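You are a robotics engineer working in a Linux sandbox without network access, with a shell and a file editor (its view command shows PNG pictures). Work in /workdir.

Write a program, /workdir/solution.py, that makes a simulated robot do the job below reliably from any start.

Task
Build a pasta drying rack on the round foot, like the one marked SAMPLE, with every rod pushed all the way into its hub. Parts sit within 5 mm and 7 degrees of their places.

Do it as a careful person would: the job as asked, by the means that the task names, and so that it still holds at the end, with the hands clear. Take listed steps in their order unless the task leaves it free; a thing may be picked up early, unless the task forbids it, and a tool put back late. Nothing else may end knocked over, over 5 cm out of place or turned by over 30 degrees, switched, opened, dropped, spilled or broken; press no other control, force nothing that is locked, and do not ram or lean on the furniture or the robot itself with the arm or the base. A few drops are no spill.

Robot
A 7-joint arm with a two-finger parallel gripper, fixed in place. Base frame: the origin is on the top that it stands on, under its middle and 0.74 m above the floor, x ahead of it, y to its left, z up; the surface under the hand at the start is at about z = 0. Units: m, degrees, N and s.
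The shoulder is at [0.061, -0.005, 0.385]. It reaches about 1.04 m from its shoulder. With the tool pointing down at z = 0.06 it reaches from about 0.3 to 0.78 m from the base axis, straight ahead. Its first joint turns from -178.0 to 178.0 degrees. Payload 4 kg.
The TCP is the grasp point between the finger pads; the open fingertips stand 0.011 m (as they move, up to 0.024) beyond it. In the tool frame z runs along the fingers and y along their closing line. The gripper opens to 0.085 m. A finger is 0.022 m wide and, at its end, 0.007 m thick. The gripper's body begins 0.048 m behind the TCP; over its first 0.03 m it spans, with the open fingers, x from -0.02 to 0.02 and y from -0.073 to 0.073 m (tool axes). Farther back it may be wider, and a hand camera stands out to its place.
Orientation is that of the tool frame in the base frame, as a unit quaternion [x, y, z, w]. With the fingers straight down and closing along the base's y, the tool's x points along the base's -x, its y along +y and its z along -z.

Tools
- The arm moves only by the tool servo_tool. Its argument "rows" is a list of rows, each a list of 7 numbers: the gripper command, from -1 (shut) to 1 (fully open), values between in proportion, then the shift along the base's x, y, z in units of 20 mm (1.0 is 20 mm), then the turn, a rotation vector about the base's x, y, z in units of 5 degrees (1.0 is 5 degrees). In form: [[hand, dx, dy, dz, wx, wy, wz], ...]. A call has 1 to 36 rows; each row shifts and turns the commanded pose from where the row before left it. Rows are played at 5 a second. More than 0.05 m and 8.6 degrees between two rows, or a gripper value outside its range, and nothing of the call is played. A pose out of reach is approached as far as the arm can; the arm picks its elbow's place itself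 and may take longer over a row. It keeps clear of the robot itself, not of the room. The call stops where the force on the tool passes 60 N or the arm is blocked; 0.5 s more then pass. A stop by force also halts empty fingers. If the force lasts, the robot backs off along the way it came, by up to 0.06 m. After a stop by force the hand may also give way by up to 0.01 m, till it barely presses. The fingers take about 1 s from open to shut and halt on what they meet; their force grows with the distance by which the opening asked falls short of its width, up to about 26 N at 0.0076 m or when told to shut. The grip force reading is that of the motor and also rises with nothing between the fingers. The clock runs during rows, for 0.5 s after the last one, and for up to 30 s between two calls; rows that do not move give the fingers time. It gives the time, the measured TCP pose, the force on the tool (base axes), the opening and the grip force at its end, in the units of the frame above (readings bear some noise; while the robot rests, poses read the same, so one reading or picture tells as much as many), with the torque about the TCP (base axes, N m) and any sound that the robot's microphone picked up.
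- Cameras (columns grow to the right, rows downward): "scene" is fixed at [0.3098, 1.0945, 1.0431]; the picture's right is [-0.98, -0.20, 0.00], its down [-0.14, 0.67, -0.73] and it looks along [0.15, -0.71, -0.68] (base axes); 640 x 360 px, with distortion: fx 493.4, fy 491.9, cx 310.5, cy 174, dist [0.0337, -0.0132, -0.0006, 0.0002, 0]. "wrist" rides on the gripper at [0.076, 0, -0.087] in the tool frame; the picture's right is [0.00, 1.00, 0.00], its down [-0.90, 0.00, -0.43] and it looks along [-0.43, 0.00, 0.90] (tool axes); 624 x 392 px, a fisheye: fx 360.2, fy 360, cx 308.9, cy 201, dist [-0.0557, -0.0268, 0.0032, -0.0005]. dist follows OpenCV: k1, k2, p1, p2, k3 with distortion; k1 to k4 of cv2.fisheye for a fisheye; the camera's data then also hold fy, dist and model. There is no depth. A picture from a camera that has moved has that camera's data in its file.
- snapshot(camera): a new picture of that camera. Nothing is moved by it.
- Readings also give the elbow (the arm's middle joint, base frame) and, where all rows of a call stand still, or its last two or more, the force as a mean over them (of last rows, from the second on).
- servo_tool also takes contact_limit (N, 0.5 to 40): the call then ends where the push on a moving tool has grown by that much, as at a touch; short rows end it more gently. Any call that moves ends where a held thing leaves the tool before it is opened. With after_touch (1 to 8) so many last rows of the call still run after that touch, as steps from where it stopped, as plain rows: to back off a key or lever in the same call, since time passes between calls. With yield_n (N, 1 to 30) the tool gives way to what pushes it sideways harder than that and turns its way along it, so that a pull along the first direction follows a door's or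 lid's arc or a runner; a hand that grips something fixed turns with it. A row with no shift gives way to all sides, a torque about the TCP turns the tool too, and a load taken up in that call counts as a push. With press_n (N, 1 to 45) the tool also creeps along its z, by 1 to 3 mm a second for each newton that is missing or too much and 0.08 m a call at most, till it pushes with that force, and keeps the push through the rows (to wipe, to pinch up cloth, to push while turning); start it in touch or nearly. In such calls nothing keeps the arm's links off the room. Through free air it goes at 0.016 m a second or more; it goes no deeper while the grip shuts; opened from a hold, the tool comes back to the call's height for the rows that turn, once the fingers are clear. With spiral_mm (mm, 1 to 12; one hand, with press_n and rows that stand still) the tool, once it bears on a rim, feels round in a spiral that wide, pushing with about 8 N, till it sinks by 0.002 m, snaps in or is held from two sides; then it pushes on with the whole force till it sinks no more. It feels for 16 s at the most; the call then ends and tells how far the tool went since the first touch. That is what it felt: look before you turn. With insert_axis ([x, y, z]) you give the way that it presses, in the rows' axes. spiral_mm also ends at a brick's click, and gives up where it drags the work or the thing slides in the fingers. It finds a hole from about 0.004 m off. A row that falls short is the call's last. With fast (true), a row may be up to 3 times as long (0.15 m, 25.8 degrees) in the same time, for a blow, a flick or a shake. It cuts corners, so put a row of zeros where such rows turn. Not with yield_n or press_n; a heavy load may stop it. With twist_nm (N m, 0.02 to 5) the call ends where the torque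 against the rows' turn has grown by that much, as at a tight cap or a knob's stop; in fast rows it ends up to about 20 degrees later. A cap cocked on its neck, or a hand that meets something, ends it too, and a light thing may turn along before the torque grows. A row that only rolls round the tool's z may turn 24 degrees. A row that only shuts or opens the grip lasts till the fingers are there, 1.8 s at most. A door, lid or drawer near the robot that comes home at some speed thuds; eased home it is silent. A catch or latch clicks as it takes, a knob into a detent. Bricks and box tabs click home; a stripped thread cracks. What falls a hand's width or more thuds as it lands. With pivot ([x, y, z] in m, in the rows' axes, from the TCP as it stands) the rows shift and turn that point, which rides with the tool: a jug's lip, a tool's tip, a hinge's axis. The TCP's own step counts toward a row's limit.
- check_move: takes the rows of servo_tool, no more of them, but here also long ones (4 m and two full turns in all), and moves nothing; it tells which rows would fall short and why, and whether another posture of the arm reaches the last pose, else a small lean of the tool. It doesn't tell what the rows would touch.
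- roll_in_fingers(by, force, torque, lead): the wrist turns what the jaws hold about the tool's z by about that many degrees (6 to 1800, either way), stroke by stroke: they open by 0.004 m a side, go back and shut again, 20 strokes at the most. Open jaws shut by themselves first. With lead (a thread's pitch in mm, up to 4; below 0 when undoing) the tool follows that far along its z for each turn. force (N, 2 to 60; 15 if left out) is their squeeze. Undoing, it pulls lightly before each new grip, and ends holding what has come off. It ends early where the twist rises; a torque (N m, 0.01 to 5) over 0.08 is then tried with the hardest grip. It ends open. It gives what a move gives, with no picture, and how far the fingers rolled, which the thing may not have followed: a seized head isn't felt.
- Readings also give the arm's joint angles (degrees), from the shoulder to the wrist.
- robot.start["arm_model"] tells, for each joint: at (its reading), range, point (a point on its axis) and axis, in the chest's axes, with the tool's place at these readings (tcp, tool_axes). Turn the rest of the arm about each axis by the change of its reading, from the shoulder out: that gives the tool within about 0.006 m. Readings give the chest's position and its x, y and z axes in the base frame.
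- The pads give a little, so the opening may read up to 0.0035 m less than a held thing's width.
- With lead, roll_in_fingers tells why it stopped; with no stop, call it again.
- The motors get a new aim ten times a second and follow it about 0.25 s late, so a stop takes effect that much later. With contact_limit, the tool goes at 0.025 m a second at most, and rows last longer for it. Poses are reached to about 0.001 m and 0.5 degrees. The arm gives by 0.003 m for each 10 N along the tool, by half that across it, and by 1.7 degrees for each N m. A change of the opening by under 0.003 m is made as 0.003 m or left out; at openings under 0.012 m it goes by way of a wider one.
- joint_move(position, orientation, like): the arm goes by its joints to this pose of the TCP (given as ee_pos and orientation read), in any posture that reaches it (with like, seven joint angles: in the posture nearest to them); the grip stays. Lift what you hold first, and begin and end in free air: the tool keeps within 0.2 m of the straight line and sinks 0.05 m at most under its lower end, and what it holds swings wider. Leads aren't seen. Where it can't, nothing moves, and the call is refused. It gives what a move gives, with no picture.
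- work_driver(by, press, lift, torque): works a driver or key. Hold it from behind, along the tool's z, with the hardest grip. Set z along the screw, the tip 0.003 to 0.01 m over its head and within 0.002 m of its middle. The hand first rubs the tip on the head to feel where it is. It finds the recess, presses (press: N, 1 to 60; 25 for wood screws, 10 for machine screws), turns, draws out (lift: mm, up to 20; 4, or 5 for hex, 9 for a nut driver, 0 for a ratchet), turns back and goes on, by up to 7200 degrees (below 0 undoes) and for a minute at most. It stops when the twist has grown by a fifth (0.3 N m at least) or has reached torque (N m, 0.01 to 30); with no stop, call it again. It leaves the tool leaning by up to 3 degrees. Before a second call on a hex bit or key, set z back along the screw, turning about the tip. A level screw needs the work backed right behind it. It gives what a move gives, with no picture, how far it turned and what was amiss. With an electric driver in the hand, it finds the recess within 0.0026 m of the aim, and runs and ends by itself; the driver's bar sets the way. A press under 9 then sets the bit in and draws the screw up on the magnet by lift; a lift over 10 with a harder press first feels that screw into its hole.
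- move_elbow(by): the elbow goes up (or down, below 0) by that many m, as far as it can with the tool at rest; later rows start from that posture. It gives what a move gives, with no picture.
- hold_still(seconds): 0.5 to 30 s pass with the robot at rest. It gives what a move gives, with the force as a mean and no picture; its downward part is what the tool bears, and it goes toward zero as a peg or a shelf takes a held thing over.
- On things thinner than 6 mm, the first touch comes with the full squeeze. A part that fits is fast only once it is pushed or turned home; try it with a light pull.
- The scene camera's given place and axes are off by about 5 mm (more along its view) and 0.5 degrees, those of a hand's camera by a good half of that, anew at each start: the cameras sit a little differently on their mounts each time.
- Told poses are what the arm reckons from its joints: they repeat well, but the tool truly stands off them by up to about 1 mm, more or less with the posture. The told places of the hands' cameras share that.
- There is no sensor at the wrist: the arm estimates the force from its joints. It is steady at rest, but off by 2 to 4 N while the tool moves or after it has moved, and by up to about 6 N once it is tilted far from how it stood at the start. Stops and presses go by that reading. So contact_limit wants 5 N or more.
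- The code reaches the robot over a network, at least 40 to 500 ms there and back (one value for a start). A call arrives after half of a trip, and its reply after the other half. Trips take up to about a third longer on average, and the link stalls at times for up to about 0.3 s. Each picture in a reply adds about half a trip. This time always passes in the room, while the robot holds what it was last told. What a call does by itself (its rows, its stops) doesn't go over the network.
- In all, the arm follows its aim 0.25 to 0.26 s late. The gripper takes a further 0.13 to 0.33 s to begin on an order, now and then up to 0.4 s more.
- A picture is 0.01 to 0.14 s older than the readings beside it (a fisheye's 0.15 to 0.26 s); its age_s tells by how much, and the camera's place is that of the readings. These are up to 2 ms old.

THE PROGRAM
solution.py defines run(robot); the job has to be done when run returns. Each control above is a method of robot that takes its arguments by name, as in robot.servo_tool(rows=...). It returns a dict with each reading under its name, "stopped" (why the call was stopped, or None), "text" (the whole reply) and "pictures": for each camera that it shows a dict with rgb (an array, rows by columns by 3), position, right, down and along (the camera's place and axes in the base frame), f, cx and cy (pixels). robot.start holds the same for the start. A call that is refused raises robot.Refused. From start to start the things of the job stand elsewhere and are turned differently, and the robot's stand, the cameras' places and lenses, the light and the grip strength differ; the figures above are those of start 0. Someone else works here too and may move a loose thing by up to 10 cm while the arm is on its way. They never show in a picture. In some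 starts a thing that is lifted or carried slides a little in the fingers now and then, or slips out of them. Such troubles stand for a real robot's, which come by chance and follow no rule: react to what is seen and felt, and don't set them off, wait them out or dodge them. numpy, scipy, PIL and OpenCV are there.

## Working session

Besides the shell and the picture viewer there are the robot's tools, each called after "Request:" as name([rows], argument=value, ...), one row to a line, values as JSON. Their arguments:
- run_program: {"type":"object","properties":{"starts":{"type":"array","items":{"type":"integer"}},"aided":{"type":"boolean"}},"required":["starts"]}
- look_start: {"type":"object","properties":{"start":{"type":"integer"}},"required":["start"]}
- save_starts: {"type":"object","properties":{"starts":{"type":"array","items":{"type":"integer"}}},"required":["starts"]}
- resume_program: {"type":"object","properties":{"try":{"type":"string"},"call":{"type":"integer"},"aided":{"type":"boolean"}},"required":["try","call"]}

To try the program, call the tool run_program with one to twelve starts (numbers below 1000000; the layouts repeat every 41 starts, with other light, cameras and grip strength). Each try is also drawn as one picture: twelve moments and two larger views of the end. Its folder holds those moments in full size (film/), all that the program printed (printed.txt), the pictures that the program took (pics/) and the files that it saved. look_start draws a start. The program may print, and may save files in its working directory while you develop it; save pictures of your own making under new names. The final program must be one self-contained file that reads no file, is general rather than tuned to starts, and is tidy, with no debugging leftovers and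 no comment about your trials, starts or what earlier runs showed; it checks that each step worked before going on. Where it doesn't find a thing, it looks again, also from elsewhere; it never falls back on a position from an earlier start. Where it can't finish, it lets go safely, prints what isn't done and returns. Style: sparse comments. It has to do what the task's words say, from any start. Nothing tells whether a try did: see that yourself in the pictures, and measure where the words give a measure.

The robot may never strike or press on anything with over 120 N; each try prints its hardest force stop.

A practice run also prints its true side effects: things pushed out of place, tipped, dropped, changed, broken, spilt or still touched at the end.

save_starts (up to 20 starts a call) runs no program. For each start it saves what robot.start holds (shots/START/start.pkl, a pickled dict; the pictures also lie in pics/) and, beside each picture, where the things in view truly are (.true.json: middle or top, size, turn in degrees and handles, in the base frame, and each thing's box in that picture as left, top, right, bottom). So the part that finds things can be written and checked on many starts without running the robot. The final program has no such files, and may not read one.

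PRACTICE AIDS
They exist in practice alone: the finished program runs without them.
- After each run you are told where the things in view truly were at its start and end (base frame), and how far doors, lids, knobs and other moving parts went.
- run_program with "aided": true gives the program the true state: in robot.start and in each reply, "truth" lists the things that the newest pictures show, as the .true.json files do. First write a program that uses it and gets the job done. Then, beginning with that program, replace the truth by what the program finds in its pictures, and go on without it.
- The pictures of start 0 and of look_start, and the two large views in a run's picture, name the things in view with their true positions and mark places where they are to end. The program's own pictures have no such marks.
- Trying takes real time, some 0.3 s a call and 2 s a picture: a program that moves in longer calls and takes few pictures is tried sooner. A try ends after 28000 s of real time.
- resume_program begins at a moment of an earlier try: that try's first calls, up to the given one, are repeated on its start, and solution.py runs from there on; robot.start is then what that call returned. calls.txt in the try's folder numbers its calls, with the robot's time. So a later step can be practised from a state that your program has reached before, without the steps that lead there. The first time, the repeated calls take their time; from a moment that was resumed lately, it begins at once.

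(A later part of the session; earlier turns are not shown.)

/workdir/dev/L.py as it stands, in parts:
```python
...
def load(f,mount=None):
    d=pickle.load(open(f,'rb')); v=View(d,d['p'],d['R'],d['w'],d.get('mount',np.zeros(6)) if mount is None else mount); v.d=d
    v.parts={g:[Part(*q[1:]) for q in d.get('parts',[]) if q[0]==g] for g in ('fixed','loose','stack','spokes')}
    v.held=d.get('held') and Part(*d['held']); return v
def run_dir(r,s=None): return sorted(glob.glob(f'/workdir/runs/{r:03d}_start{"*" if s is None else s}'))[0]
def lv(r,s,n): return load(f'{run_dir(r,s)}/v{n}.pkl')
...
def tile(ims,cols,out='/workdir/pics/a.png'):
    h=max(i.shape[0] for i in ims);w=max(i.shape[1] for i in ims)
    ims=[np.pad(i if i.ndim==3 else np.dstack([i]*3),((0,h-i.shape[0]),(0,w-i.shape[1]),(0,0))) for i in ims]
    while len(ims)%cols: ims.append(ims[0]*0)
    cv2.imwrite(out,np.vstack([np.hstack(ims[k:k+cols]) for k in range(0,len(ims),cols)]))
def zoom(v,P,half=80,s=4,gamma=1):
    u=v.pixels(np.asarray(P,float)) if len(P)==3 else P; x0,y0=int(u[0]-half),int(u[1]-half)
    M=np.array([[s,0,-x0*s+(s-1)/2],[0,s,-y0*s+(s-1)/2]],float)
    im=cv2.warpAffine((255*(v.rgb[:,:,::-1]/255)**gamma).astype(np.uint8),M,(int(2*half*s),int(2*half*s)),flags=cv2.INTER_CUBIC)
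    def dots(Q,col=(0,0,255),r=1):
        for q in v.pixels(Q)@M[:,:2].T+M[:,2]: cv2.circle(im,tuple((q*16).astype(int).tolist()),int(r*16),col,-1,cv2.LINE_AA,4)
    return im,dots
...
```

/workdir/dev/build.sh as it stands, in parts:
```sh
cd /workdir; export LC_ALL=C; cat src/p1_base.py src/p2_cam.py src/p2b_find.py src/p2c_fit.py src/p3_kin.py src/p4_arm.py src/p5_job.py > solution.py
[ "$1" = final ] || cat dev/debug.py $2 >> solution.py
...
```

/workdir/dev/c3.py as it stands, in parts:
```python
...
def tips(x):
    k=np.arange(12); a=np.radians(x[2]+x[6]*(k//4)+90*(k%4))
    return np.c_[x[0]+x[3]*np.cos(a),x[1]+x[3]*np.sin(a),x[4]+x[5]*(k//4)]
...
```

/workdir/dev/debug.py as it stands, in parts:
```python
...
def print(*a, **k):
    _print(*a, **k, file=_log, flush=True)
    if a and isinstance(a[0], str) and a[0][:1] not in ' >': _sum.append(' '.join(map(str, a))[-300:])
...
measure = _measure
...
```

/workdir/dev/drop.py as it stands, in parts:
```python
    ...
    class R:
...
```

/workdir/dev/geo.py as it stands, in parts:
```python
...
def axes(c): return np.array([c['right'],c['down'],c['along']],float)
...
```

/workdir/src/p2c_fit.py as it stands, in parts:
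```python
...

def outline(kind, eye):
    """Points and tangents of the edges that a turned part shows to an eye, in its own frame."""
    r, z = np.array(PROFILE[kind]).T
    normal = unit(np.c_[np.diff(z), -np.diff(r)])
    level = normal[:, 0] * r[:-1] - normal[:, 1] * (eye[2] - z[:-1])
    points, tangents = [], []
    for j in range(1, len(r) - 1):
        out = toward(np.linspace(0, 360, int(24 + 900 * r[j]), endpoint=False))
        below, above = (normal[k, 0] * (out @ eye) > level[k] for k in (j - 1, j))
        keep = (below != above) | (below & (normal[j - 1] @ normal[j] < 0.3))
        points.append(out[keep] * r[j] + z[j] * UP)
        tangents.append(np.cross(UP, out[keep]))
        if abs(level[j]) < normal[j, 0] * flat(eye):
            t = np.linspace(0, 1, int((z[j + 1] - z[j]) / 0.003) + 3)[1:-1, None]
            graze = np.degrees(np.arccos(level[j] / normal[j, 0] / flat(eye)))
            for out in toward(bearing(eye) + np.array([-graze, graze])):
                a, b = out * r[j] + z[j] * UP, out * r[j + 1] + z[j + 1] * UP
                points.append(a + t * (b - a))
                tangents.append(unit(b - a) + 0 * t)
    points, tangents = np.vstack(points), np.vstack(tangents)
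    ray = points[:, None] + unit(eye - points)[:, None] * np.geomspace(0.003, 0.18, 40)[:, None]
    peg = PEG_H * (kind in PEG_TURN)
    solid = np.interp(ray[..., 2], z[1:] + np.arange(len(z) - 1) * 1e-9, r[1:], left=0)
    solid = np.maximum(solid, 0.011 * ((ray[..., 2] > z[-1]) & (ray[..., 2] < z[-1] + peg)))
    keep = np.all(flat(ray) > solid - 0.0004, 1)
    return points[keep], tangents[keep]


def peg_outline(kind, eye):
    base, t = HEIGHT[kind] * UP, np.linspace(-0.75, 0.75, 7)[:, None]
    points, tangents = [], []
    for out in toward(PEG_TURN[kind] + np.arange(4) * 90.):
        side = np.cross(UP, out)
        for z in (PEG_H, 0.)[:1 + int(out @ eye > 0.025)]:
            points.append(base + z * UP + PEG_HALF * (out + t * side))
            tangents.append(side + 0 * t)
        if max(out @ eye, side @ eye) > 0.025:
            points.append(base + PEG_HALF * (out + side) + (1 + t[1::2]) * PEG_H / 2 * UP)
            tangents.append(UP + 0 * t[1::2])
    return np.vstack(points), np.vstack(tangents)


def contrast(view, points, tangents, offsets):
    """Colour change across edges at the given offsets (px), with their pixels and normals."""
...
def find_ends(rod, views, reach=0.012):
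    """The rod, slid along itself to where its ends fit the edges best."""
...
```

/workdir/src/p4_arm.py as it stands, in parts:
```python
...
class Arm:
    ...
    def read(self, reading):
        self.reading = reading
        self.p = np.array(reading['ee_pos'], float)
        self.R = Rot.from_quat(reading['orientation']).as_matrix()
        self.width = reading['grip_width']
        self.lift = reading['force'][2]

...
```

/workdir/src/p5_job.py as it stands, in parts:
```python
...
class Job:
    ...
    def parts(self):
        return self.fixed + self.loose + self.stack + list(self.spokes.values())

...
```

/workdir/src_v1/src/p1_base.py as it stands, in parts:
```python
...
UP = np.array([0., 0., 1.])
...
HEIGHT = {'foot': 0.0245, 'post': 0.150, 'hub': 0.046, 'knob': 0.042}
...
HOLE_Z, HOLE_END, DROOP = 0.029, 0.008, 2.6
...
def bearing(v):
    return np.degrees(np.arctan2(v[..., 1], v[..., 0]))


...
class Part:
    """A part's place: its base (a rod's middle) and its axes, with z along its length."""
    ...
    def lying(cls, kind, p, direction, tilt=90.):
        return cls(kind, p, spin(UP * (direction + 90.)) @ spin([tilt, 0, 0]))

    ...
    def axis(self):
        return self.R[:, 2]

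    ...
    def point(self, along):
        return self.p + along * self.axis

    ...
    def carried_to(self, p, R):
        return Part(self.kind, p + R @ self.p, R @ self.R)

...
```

View /workdir/pics/a.png

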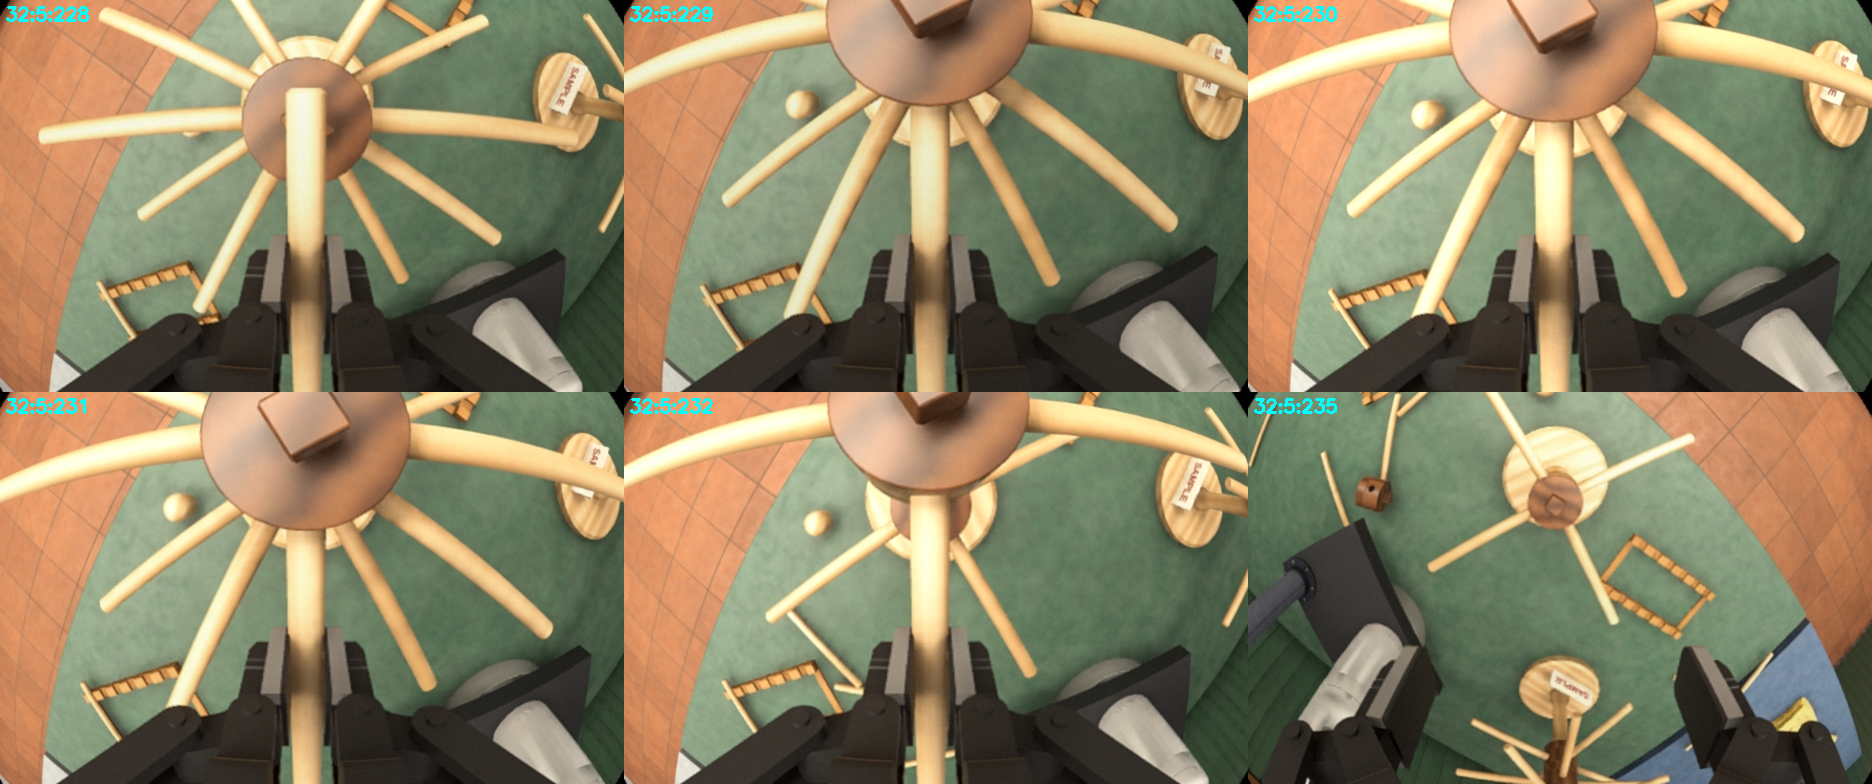

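```bash
cd /workdir && cat > dev/t3.py <<'E'
exec(open('dev/L.py').read())
import re
from multiprocessing import Pool
def one(a):
    r,s=a; L=open(run_dir(r,s)+'/log.txt').read().split('\n'); out=[]; cur=None
    for i,l in enumerate(L):
        if l.startswith('> add_rod'): cur=[l[10:13]]; out.append(cur)
        if l.startswith('  tip_gap'):
            n=int(re.search(r'\[v(\d+)\]',L[i-1])[1]); v=lv(r,s,n); hub=v.parts['stack'][-1]
            rod=v.held.carried_to(v.p,v.R); axes=Part.lying('rod',rod.p,bearing(rod.axis)).R
            starts=[(0,0,z) for z in (0,.003,.006,.009,.012,-.003)]
            top=hub.point(HEIGHT['hub'])
            q,f=measure(hub,[v],[.005,.003,.01],[0,0,0],axes,top,starts=starts)
            d=(f.p-hub.p)@axes*1e3
            q2,f2=measure(f,[v],[.003,.003,.003],[3,0,0],axes,f.point(HEIGHT['hub']))
            mouth=lambda h:h.p+(h.R@hub.R.T)@(HOLE_Z*UP-0.025*axes[:,2])
            d2=(mouth(f2)-mouth(hub))@axes*1e3
            t=min([t for t in v.d['truth'] if 'hub' in t['name']],key=lambda t:np.linalg.norm(t['centre']-hub.point(.03)))
            cur.append(f"v{n} g{float(l.split()[-1])*1e3:.1f} up{d[1]:+.1f} fw{d[2]:+.1f} (m{d2[1]:+.1f} t{np.degrees(f2.axis@axes[:,2]):+.1f}|T{(t['centre'][2]-hub.p[2]-.0305)*1e3:+.0f},{t['tilt']})")
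    return f'== {r} {s}\n'+'\n'.join(' '.join(c[:4]) for c in out if len(c)>1)
if __name__=='__main__':
    print('\n'.join(Pool(4).map(one,[tuple(map(int,a.split(':'))) for a in sys.argv[1:]])))
E
nproc; python dev/t3.py 32:5 28:3 28:39
```

```text
2
== 32 5
2 0 v110 g11.5 up-0.4 fw-1.0 (m-0.3 t+0.3|T+0,0) v111 g0.2 up-0.0 fw+1.8 (m+0.3 t+1.0|T+0,1)
2 2 v139 g12.3 up+0.2 fw+0.2 (m+0.2 t-0.0|T+0,1) v140 g0.3 up+0.4 fw+2.6 (m+0.7 t+0.9|T+0,2)
2 1 v154 g14.7 up-0.4 fw+2.0 (m-0.3 t+0.1|T+0,1) v155 g0.6 up-0.1 fw+2.1 (m+0.1 t+1.0|T+0,1)
2 3 v162 g19.3 up+0.4 fw+6.4 (m+0.5 t-0.0|T+0,2) v164 g12.9 up+0.1 fw+0.8 (m-1.0 t+0.2|T+0,0) v165 g1.1 up-0.7 fw+3.0 (m-0.6 t+0.3|T+0,1)
3 0 v184 g13.5 up-0.4 fw-0.0 (m-0.2 t+0.4|T+0,0) v185 g0.4 up-0.1 fw+2.7 (m+0.2 t+0.8|T+0,1)
3 2 v190 g13.2 up-0.2 fw+0.0 (m-0.4 t-0.5|T+0,0) v191 g0.2 up+0.1 fw+2.8 (m+0.3 t+0.4|T+0,1)
3 1 v198 g12.7 up-0.4 fw-0.5 (m-1.5 t-0.2|T+0,0) v199 g0.1 up-0.1 fw+2.6 (m-0.1 t-0.1|T+0,1)
3 3 v206 g12.7 up-0.2 fw+0.1 (m-0.2 t-0.1|T+0,0) v207 g0.2 up-0.9 fw+2.4 (m-0.8 t+0.4|T+0,1)
4 0 v217 g12.7 up-0.3 fw-0.2 (m-0.2 t+0.1|T-1,0) v218 g0.2 up+0.0 fw+2.5 (m-0.0 t-0.0|T+0,1)
4 2 v223 g12.5 up-1.2 fw-0.2 (m-1.3 t-0.3|T-1,0) v224 g0.1 up-0.9 fw+2.7 (m-1.0 t-0.2|T+0,1)
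4 1 v229 g14.5 up-0.3 fw+1.6 (m-0.5 t-0.3|T+1,3) v230 g10.6 up-0.1 fw+12.6 (m-0.1 t-0.0|T+1,3) v231 g6.1 up+0.8 fw+9.4 (m+0.8 t+0.1|T+2,2)
== 28 3
2 0 v41 g13.1 up-1.1 fw-0.8 (m-1.0 t-0.3|T+0,0) v42 g0.2 up-0.5 fw+1.1 (m-0.4 t+0.1|T+0,0)
2 2 v47 g13.0 up-0.5 fw+0.2 (m-0.6 t-0.1|T+0,0) v48 g0.1 up+0.1 fw+1.3 (m+0.3 t+0.5|T+0,1)
2 1 v53 g11.3 up-0.5 fw-1.9 (m-0.6 t-0.1|T+0,0) v54 g0.5 up-0.3 fw+1.8 (m-0.4 t-0.2|T+0,1)
2 3 v59 g13.1 up-0.2 fw-0.1 (m-0.3 t-0.2|T+0,0) v60 g7.7 up-0.8 fw+9.1 (m-0.8 t-0.0|T+0,3) v61 g0.2 up-1.3 fw+2.7 (m-1.4 t-0.1|T+0,1)
3 0 v70 g13.0 up-0.7 fw-0.4 (m-0.8 t-0.0|T+0,0) v71 g0.3 up-0.3 fw+2.3 (m-0.2 t+0.1|T+0,1)
3 2 v78 g13.2 up-0.0 fw+0.2 (m-0.1 t-0.1|T+0,0) v79 g0.3 up-0.1 fw+2.7 (m-0.2 t-0.0|T+0,1)
3 1 v84 g12.3 up-0.3 fw-0.7 (m-0.3 t+0.2|T+0,0) v85 g0.2 up-0.3 fw+2.5 (m-0.3 t-0.0|T+0,1)
3 3 v90 g12.9 up-0.3 fw-0.1 (m-0.4 t-0.0|T+0,0) v91 g0.4 up-0.7 fw+1.8 (m-0.8 t-0.1|T+0,0)
4 0 v100 g14.5 up-0.3 fw+0.6 (m-0.3 t+0.0|T+0,0) v101 g0.2 up-0.1 fw+2.4 (m-0.1 t-0.0|T+0,0)
4 2 v106 g13.7 up-0.4 fw+0.1 (m-0.4 t-0.1|T+0,0) v107 g0.4 up-0.4 fw+2.5 (m-0.4 t-0.0|T+0,0)
4 1 v112 g18.3 up+0.0 fw+5.9 (m+0.2 t+0.6|T+0,1) v114 g14.0 up-0.1 fw+0.9 (m-0.1 t+0.0|T+0,1) v115 g0.3 up-0.1 fw+2.7 (m-0.0 t+0.2|T+0,1)
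4 3 v120 g13.6 up+0.0 fw+0.3 (m-0.0 t-0.1|T-1,0) v121 ginf up+0.2 fw+12.7 (m+0.5 t-0.2|T+0,3) v122 g0.6 up-0.6 fw+2.6 (m-0.3 t+0.6|T+0,0)
== 28 39
2 0 v48 g13.1 up-0.6 fw+0.2 (m-0.6 t-0.3|T+0,0) v49 g0.2 up-0.4 fw+2.1 (m-0.3 t+0.2|T+0,1)
2 2 v54 g13.9 up-0.8 fw-0.2 (m-0.8 t+0.1|T+0,0) v55 g2.7 up-0.2 fw+4.9 (m+0.3 t+1.4|T+0,2) v56 g2.8 up-0.3 fw+5.1 (m+0.2 t+1.2|T+0,2)
2 2 v78 g14.1 up-0.8 fw+0.3 (m-0.7 t+0.4|T+0,0) v79 g0.4 up-0.5 fw+2.7 (m-0.1 t+1.3|T+0,1)
2 1 v84 g13.3 up-0.7 fw-0.2 (m-1.7 t-0.0|T+0,0) v85 g0.2 up-0.2 fw+1.7 (m-0.4 t-0.5|T+0,1)
2 3 v90 g12.5 up-0.8 fw-0.5 (m-0.8 t+0.1|T+0,0) v91 g0.3 up-1.0 fw+2.3 (m-0.9 t+0.3|T+0,1)
3 0 v100 g13.4 up-0.9 fw-0.4 (m-0.5 t+0.4|T+0,0) v101 g0.2 up-0.8 fw+2.0 (m-0.8 t-0.0|T+0,1)
3 2 v108 g13.5 up-0.7 fw+0.1 (m-0.5 t+0.4|T+0,0) v109 g0.6 up-0.8 fw+2.5 (m-0.5 t+0.6|T+0,1)
3 1 v114 g13.1 up-0.7 fw+0.1 (m-0.8 t-0.1|T+0,0) v115 g0.3 up-0.4 fw+2.5 (m-0.3 t+0.1|T+0,1)
3 3 v122 g12.9 up-0.3 fw-0.2 (m-0.3 t+0.0|T+0,0) v123 g0.4 up-0.3 fw+2.7 (m-0.3 t+0.1|T+0,1)
4 0 v132 g13.0 up-0.4 fw-0.1 (m-0.9 t-1.0|T+0,0) v133 g0.4 up-0.6 fw+1.5 (m-0.6 t-0.0|T+0,0)
4 2 v140 g12.4 up-0.8 fw-0.6 (m-0.9 t-0.2|T-1,0) v141 g0.2 up-0.4 fw+1.8 (m-0.2 t+0.4|T+0,1)
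4 1 v146 g13.6 up-0.6 fw+0.1 (m-0.6 t-0.1|T-1,0) v147 g0.3 up-0.4 fw+1.9 (m-0.4 t+0.1|T+0,0)
4 3 v152 g13.1 up-0.4 fw+0.1 (m-0.4 t-0.1|T-1,0) v153 g0.6 up-0.5 fw+2.4 (m-0.5 t+0.0|T+0,1)
```

```bash
cd /workdir && cat > dev/t4.py <<'E'
exec(open('dev/L.py').read())
import re
for d in sorted(glob.glob('runs/02[48]_*')+glob.glob('runs/032_*')):
    L=open(d+'/log.txt').read().split('\n'); out=[]
    for i,l in enumerate(L):
        m=re.match(r'  feel v(\d+) -> True rod',l)
        if m:
            n=int(m[1]); first=[x for x in L[i-2:i] if f'[v{n}]' in x][0]
            e=pickle.load(open(f'{d}/v{n}.pkl','rb'))
            if not e['truth']: continue
            h=Part(*e['held']).carried_to(e['p'],e['R']); t=min([t for t in e['truth'] if 'rod' in t['name']],key=lambda t:np.linalg.norm(t['centre']-h.p))
            dd=(t['centre']-h.p)*1e3; el=np.degrees(np.arcsin(abs(h.axis[2])))
            tilt=float(first.split()[-1]); 
            if tilt>1.2 or np.linalg.norm(dd)>1.8: out.append(f"v{n}:{tilt}° (T {90-t['tilt']-el:+.0f}° al{dd@h.axis:+.0f} z{dd[2]:+.0f})")
    print(d[5:],' '.join(out))
E
python dev/t4.py
```

```text
024_start0 
024_start14 v31:1.7° (T -0° al-0 z+0) v37:1.4° (T -0° al-0 z-1) v49:1.9° (T -0° al+0 z+1) v55:1.8° (T -1° al-1 z+0) v69:2.5° (T -3° al-0 z-2) v70:1.7° (T -1° al-0 z-2) v76:1.4° (T -4° al+1 z-2) v81:1.7° (T -0° al+0 z+0) v92:0.3° (T -0° al-3 z+0) v98:0.4° (T -0° al-3 z-0) v108:1.4° (T -0° al+0 z+0) v109:1.3° (T -0° al+1 z-0) v120:1.7° (T -0° al+1 z+0) v127:1.5° (T +3° al-122 z+153) v128:0.9° (T -2° al-10 z-108)
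024_start18 v39:0.3° (T -0° al-3 z-0) v45:4.0° (T -7° al-0 z-4) v46:1.3° (T -3° al-1 z-3) v52:1.8° (T -4° al+0 z-3) v57:1.5° (T -1° al-1 z-0)
024_start3 v36:1.6° (T -0° al+1 z+0) v49:1.8° (T -0° al+0 z-0) v59:1.5° (T -0° al-0 z-1) v65:1.6° (T -0° al+0 z+1) v72:1.8° (T -0° al+0 z+0) v78:1.5° (T -0° al-1 z-0) v88:1.3° (T -0° al-0 z+0) v94:1.8° (T -0° al+0 z-0) v99:0.7° (T -3° al-185 z+107) v100:1.3° (T -3° al-11 z-108) v106:1.5° (T -0° al-0 z-1) v108:1.4° (T -0° al-1 z-0)
024_start34 v47:1.7° (T -0° al+1 z-0) v48:1.6° (T -0° al+0 z-1) v53:1.5° (T -0° al+1 z-1) v69:0.5° (T -3° al-55 z+107) v70:0.4° (T -3° al-10 z-108) v75:1.7° (T -0° al+1 z+0) v76:1.9° (T -0° al+0 z+0) v98:1.5° (T -0° al-0 z-1) v109:1.9° (T -0° al-0 z-1)
024_start39 v32:1.4° (T -0° al-0 z+0) v50:1.4° (T -0° al+0 z-0) v52:1.3° (T -0° al-0 z-1) v62:1.3° (T -0° al-1 z-0) v67:0.3° (T -2° al-174 z+108) v68:0.5° (T -3° al-11 z-107) v70:8.1° (T -3° al-11 z-108) v78:0.4° (T -0° al+230 z-62) v79:0.1° (T -3° al-11 z-107) v87:0.3° (T -0° al+227 z-62) v88:0.3° (T -3° al-12 z-107) v113:7.4° (T +10° al+8 z-2) v143:3.5° (T +6° al+6 z-1) v145:2.6° (T +4° al+6 z-2) v147:7.5° (T +11° al+8 z-2) v154:1.5° (T -0° al+11 z+0)
028_start0 v50:1.5° (T -0° al-0 z-0) v75:0.9° (T -1° al+2 z-0) v126:0.4° (T -3° al+43 z+106) v127:0.2° (T -3° al-9 z-108) v131:0.5° (T -3° al-10 z-108) v135:0.6° (T -3° al-10 z-107) v140:1.3° (T -0° al-1 z+0)
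028_start18 v37:1.3° (T -0° al-0 z+0) v43:1.7° (T -0° al-0 z+1) v48:1.4° (T -0° al+0 z+0) v58:2.0° (T -0° al+1 z-1) v59:1.3° (T -0° al+1 z-0) v76:1.6° (T -0° al+1 z-0) v150:1.6° (T -2° al-3 z-3)
028_start3 v45:1.8° (T -0° al+1 z+0) v58:1.7° (T -0° al+0 z-0) v69:1.9° (T -0° al-0 z+0) v77:1.5° (T -0° al+0 z-0) v83:1.6° (T -0° al+0 z-0) v89:1.6° (T -0° al+0 z-1) v99:1.4° (T -0° al+0 z-0) v104:1.3° (T -0° al+0 z+0) v105:1.8° (T -0° al+0 z-1) v110:0.6° (T -3° al-186 z+106) v111:1.3° (T -2° al-11 z-107) v113:1.5° (T -2° al-11 z-107) v119:2.4° (T -0° al-0 z-0)
028_start39 v47:1.3° (T -0° al-0 z-0) v52:0.4° (T -0° al+2 z-0) v53:0.1° (T -0° al+3 z-0) v57:0.3° (T -2° al+3 z-1) v61:0.6° (T -1° al+3 z-1) v63:0.3° (T -1° al+3 z-0) v67:0.4° (T -1° al+3 z-1) v72:0.7° (T -1° al+4 z-0) v76:0.7° (T -0° al+2 z-0) v77:0.1° (T -0° al+2 z+0) v83:1.4° (T -0° al-0 z-0) v99:1.3° (T -0° al-1 z+0) v130:0.5° (T -3° al-121 z+107) v131:0.6° (T -2° al-10 z-107) v138:0.2° (T -0° al+1 z+0) v151:1.8° (T +1° al-0 z+2)
032_start1 v123:0.1° (T -0° al+2 z+1) v127:0.3° (T -0° al+2 z+0) v131:0.0° (T -0° al+2 z+1) v136:0.4° (T -0° al+3 z-0) v148:1.3° (T -1° al-0 z+1) v149:1.7° (T +2° al+3 z+2) v154:1.3° (T -0° al+1 z-0) v166:0.5° (T -3° al-226 z+107) v167:0.8° (T -3° al-9 z-107)
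032_start13 v30:1.6° (T -0° al+0 z+1) v46:3.5° (T -0° al-0 z+0) v47:2.5° (T +3° al-0 z+2) v55:0.4° (T -0° al+3 z+0) v68:0.3° (T -0° al+2 z+1) v77:1.3° (T -0° al+1 z+1) v84:0.6° (T -0° al-2 z+0) v96:1.3° (T -0° al+2 z-1) v103:0.2° (T -0° al-5 z+1) v136:1.9° (T +7° al-0 z-4) v138:0.6° (T +9° al+3 z-4)
032_start2 v200:1.8° (T -0° al+0 z-1) v201:1.6° (T -2° al+2 z-1) v203:1.7° (T -0° al-0 z-1)
032_start37 
032_start5 v182:1.3° (T -0° al-0 z+0) v188:0.1° (T -0° al-5 z-0) v228:1.6° (T -0° al+0 z-1) v232:2.9° (T +1° al+0 z+0) v234:0.2° (T +4° al+5 z+1)
032_start9 v35:0.7° (T -0° al+3 z+0) v39:1.1° (T -0° al+3 z-0) v140:0.5° (T -3° al+3 z+6) v141:1.0° (T -4° al-0 z+5)
```

```bash
cd /workdir && cat > dev/t5.py <<'E'
exec(open('dev/L.py').read())
ims=[]
for a in sys.argv[1:]:
    r,s,n=map(int,a.split(':')); v=lv(r,s,n); h=v.held.carried_to(v.p,v.R)
    t=min([t for t in v.d['truth'] if 'rod' in t['name']],key=lambda t:np.linalg.norm(t['centre']-h.p))
    f=find_ends(h,[v]); T=h.point((t['centre']-h.p)@h.axis+.08)
    im,dots=zoom(v,h.point(.08),38,4); side=np.cross(h.axis,UP)*.008
    dots(np.array([f.point(.08)+side]),(0,0,255),3); dots(np.array([T-side]),(255,0,0),3)
    cv2.putText(im,a,(5,20),0,.6,(255,255,0),2); ims.append(im)
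tile(ims,6)
E
python dev/t5.py 32:13:54 32:13:55 32:13:67 32:13:68 32:13:46 32:13:47 32:1:122 32:1:123 32:1:131 32:9:34 32:9:35 32:9:39 32:5:187 32:5:188 32:5:227 32:5:228 28:39:52 28:39:53
```

```text
Traceback (most recent call last):
  File "/workdir/dev/t5.py", line 4, in <module>
    r,s,n=map(int,a.split(':')); v=lv(r,s,n); h=v.held.carried_to(v.p,v.R)
                                                ^^^^^^^^^^^^^^^^^
AttributeError: 'NoneType' object has no attribute 'carried_to'
```

View /workdir/pics/a.png

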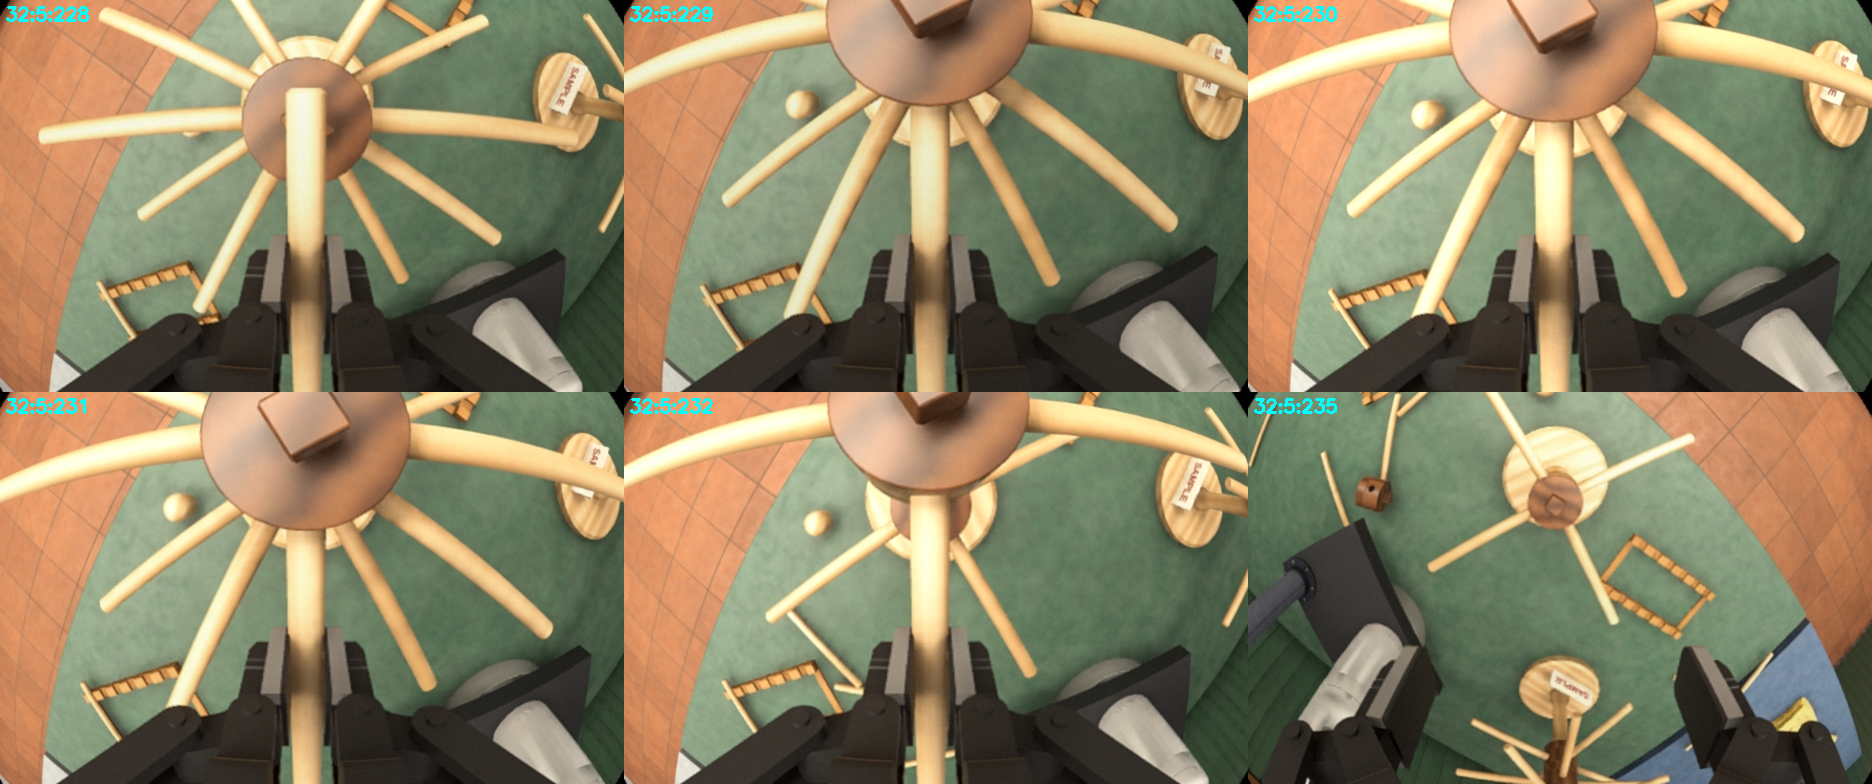

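```bash
cd /workdir && sed -i 's/v=lv(r,s,n); h=v.held/v=lv(r,s,n)\n    if not v.held: continue\n    h=v.held/' dev/t5.py && sed -i 's/38,4)/38,3)/' dev/t5.py && python dev/t5.py 32:13:54 32:13:55 32:13:67 32:13:68 32:13:46 32:13:47 32:1:122 32:1:123 32:1:131 32:9:34 32:9:35 32:9:39 32:5:187 32:5:188 32:5:227 32:5:228 28:39:52 28:39:53 32:5:189 32:9:36 32:1:124 && echo ok
```

```text
ok
```

View /workdir/pics/a.png

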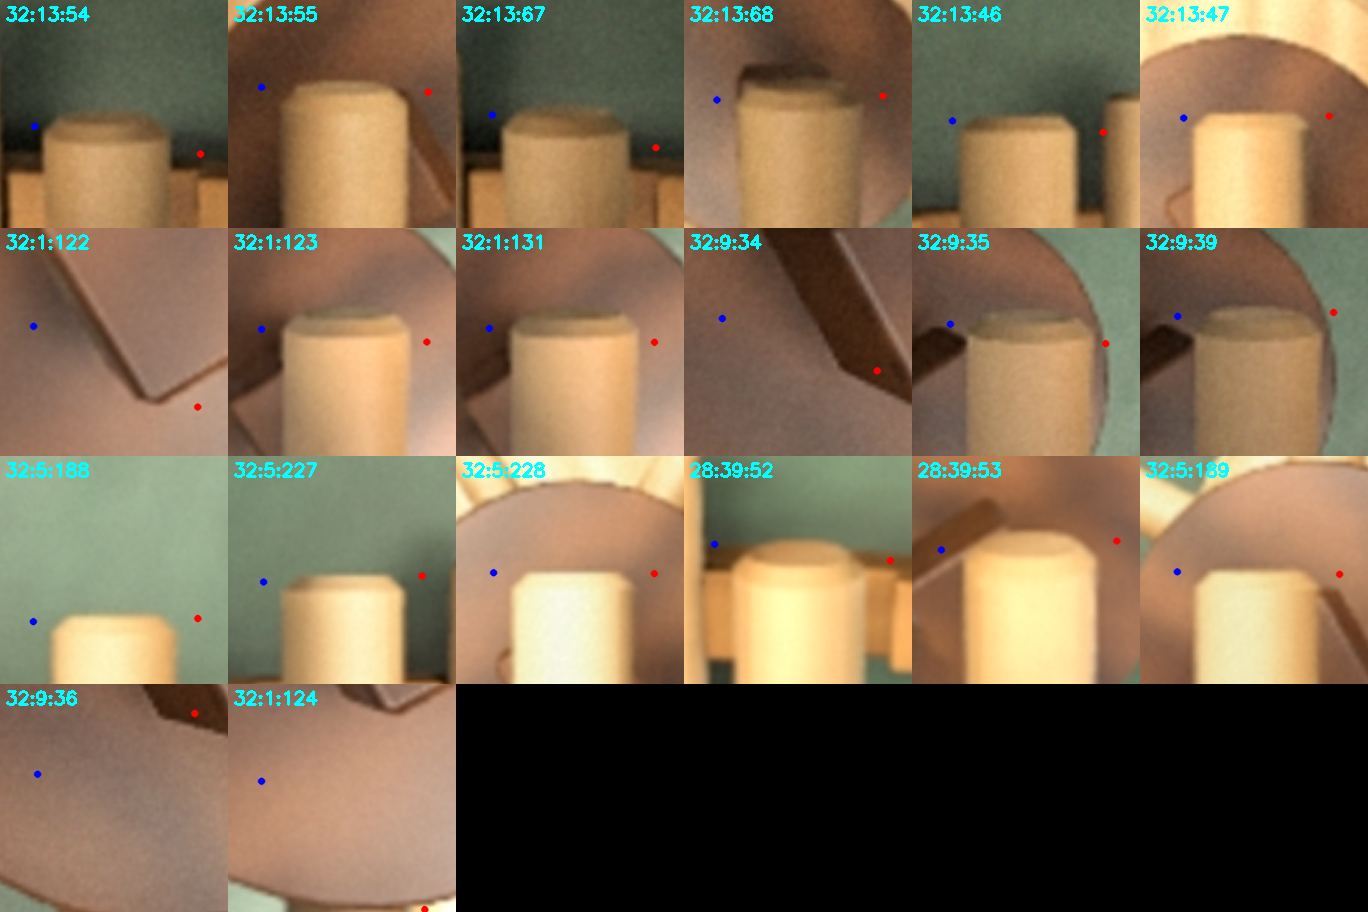

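```bash
cd /workdir && cat > dev/t6.py <<'E'
exec(open('dev/L.py').read())
import re
cases=[]
for d in sorted(glob.glob('runs/02[48]_*')+glob.glob('runs/032_*')):
    L=open(d+'/log.txt').read().split('\n'); k=9
    for i,l in enumerate(L):
        if l.startswith('  pick rod'): k=0
        m=re.match(r'  feel v(\d+) -> True rod',l)
        if m:
            k+=1
            if k>2: continue
            n=int(m[1]); e=pickle.load(open(f'{d}/v{n}.pkl','rb'))
            if not e['truth']: continue
            if k==1: held=Part(*e['held']); first=held.p[0]
            h=held.carried_to(e['p'],e['R']); t=min([t for t in e['truth'] if 'rod' in t['name']],key=lambda t:np.linalg.norm(t['centre']-h.p))
            dd=t['centre']-h.p
            if np.linalg.norm(dd)<.007 and abs(dd[2])<.0016 and t['tilt']==90: cases.append((f'{d}/v{n}.pkl',k,(held.kind,held.p,held.R),dd@h.axis))
pickle.dump(cases,open('dev/tips.pkl','wb')); print(len(cases), 'pick error', np.round([c[3]*1e3 for c in cases if abs(c[3])>.0015 and c[1]==1],1))
E
python dev/t6.py
cat > dev/t7.py <<'E'
exec(open('dev/L.py').read())
src=open('src/p2c_fit.py').read()
o1=outline; exec(src[src.index('def outline'):src.index('def peg_outline')].replace('< 0.3','< 0.8')); o2=outline
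def scan(rod,view,ol,reach=.012):
    shifts=np.arange(-reach,reach,.0002)
    points,tangents=ol('rod',(view.eye-rod.p)@rod.R); ends=(np.abs(tangents[:,2])<.9)&(points[:,2]>0)
    P=(rod.point(shifts[:,None,None])+points[ends]@rod.R.T).reshape(-1,3)
    edge,uv,_=contrast(view,P,np.tile(tangents[ends]@rod.R.T,(len(shifts),1)),np.zeros(1))
    return shifts,edge.reshape(len(shifts),-1)
R=[]
for f,k,held,true in pickle.load(open('dev/tips.pkl','rb')):
    v=load(f); h=Part(*held).carried_to(v.p,v.R)
    outline=o1; g=measure(h,[v],[0,.0004,0],[0,0,.5],v.R,v.p+.014*v.R[:,2])[1]
    R.append((f,k,true,scan(g,v,o1),scan(g,v,o2)))
pickle.dump(R,open('dev/scan.pkl','wb'))
for name,j,fn in (('old',3,np.sqrt),('new',4,np.sqrt),('oldlog',3,lambda e:np.log(e+2)),('newlog',4,lambda e:np.log(e+2)),('newtanh',4,lambda e:np.tanh(e/8))):
    E=np.array([r[j][0][np.argmax(fn(r[j][1]).mean(1)*(1-.25*np.abs(r[j][0])/.012))]-r[2] for r in R])*1e3
    print(name,'med %.2f'%np.median(E),[(R[i][0][5:-4],round(E[i],1)) for i in np.where(np.abs(E)>1.5)[0]])
E
python dev/t7.py | sed 's/np.float64//g'
```

```text
261 pick error [-3.2 -3.3 -2.7  1.5  2.4  2.1 -2.2 -4.7]
old med -0.00 [('032_start1/v119', (-2.5)), ('032_start1/v148', (-1.8)), ('032_start1/v154', (-1.9)), ('032_start13/v54', (-2.0)), ('032_start13/v67', (-2.6)), ('032_start13/v102', (4.7)), ('032_start9/v31', (-3.2))]
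new med 0.05 []
oldlog med -0.03 [('032_start1/v119', (-2.5)), ('032_start1/v148', (-1.8)), ('032_start1/v154', (-1.9)), ('032_start13/v54', (-2.0)), ('032_start13/v67', (-2.6)), ('032_start9/v31', (-3.2))]
newlog med 0.05 []
newtanh med 0.05 []
```

```bash
cd /workdir && cat > dev/t8.py <<'E'
import pickle,numpy as np
R=pickle.load(open('dev/scan.pkl','rb'))
for name,fn in (('sqrt',np.sqrt),('log',lambda e:np.log(e+2))):
    S=[r[4][0][np.argmax(fn(r[4][1]).mean(1)*(1-.25*np.abs(r[4][0])/.012))] for r in R]
    D=[(R[i][0][5:-4],round(float(S[i]-S[i-1])*1e3,1)) for i in range(1,len(R)) if R[i][1]==2 and R[i-1][1]==1 and int(R[i][0].split('/v')[1][:-4])==int(R[i-1][0].split('/v')[1][:-4])+1]
    print(name,len(D),[d for d in D if abs(d[1])>.45]); print(np.std([s-r[2] for s,r in zip(S,R)]))
E
python dev/t8.py; grep -nE '^>|^Set|INJECT|play False|^Giv' runs/032_start1/log.txt | cut -c1-190 | awk '!/> recover|> check_rack|> on_rack|> straighten|> identify/' | tail -32
```

```text
sqrt 119 [('032_start1/v97', 1.4), ('032_start1/v119', -1.4), ('032_start13/v31', 1.6), ('032_start13/v55', 1.8), ('032_start13/v68', 1.8)]
0.00044755586658076313
log 119 [('032_start1/v97', 1.4), ('032_start1/v119', -1.4), ('032_start13/v68', 1.8)]
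0.0004545102416264001
516:> seek knob t=1396
542:Setback: a knob was not found.
558:> add_part knob t=1661
559:> seek knob t=1661
574:    play False None miss [ 3.6 -1.7 13.7] pose [-196.    -5.6    0. ] F [-1.8, 1.2, 33.6] [6.9, 9.8, 32.7, 108.4, -7.5, 56.7, -167.3]
575:    play False stopped in row 8: the force on the tool changed by miss [ 0.2 -0.5 12.5] pose [-192.    -5.6    0. ] F [1.2, 0.7, 0.6] [5.8, 10.2, 32.2, 107.9, -8.1, 58.2, -162.2]
576:    play False stopped in row 15: the force on the tool changed b miss [ 4.5 -3.  16.4] pose [-192.    -5.6    0. ] F [-0.8, 0.6, 1.7] [5.5, 10.1, 32.2, 109.1, -8.8, 55.6, -161.5]
583:Setback: the knob does not sit on its peg.
603:> seek knob [ 0.4307 -0.1353  0.3394] t=1798
667:    play False None miss [ 11.4 -21.9  16.9] pose [89.  0. 10.] F [-0.1, 0.3, 1.3] [175.4, -74.7, 93.4, 82.5, 66.5, 89.1, -13.5]
669:    play False None miss [  8.8 -20.2  15.1] pose [89.  0. 10.] F [-0.7, 0.3, 0.1] [175.5, -75.0, 93.3, 82.7, 66.5, 89.0, -10.7]
671:    play False None miss [  9.4 -19.8  14.1] pose [89.  0. 10.] F [-0.2, 0.6, 0.6] [175.3, -74.3, 94.3, 83.1, 66.0, 87.7, -9.7]
673:Setback: the arm did not get where it should.
691:> add_part knob t=2172
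692:> seek knob t=2172
694:    play False None miss [-312.4  260.7   65.1] pose [ 25.4  -1.1 -10.7] F [0.5, 0.7, 0.6] [175.5, -11.6, 96.2, 94.4, 14.4, 69.1, -12.1]
695:    play False None miss [-285.1  254.2   60.8] pose [ 25.3  -0.7 -10.5] F [0.4, 0.5, 0.0] [175.4, -15.8, 94.6, 93.8, 20.2, 70.9, -16.8]
697:    play False None miss [-250.   243.2   56.4] pose [ 25.4  -0.5 -10.4] F [-1.3, 0.0, 0.3] [175.0, -21.8, 91.3, 92.8, 28.6, 74.5, -24.0]
699:Setback: the arm did not get where it should.
716:> add_part knob t=2226
717:> seek knob t=2226
718:    play False None miss [53.7 17.5  0.8] pose [73. 15.  0.] F [-0.2, 0.6, -0.4] [174.9, -14.0, 94.3, 96.4, 20.7, 61.0, -17.0]
719:    play False None miss [49.1 15.8  1.5] pose [73. 15.  0.] F [0.7, -0.7, -0.3] [174.7, -14.1, 93.7, 96.2, 20.2, 61.7, -16.7]
720:    play False None miss [41.  13.2  3.1] pose [73. 15.  0.] F [0.0, 1.5, 0.2] [175.3, -11.1, 97.0, 95.8, 15.4, 62.0, -12.4]
721:Setback: the arm did not get where it should.
738:> add_part knob t=2274
739:> seek knob t=2274
740:    play False None miss [115.4  38.9   1.3] pose [77. 15.  0.] F [-0.3, -0.5, -0.1] [175.4, -17.2, 94.2, 98.6, 29.4, 52.3, -24.0]
742:    play False None miss [105.7  36.6   2.1] pose [77. 15.  0.] F [-0.6, 0.2, 0.0] [174.4, -16.1, 93.5, 98.8, 27.0, 52.5, -22.1]
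744:    play False None miss [77.7 28.   3.2] pose [77. 15.  0.] F [0.7, 0.2, -0.4] [174.8, -12.6, 94.8, 97.9, 19.7, 55.6, -16.0]
745:Setback: the arm did not get where it should.
746:Giving up: too many setbacks.
```

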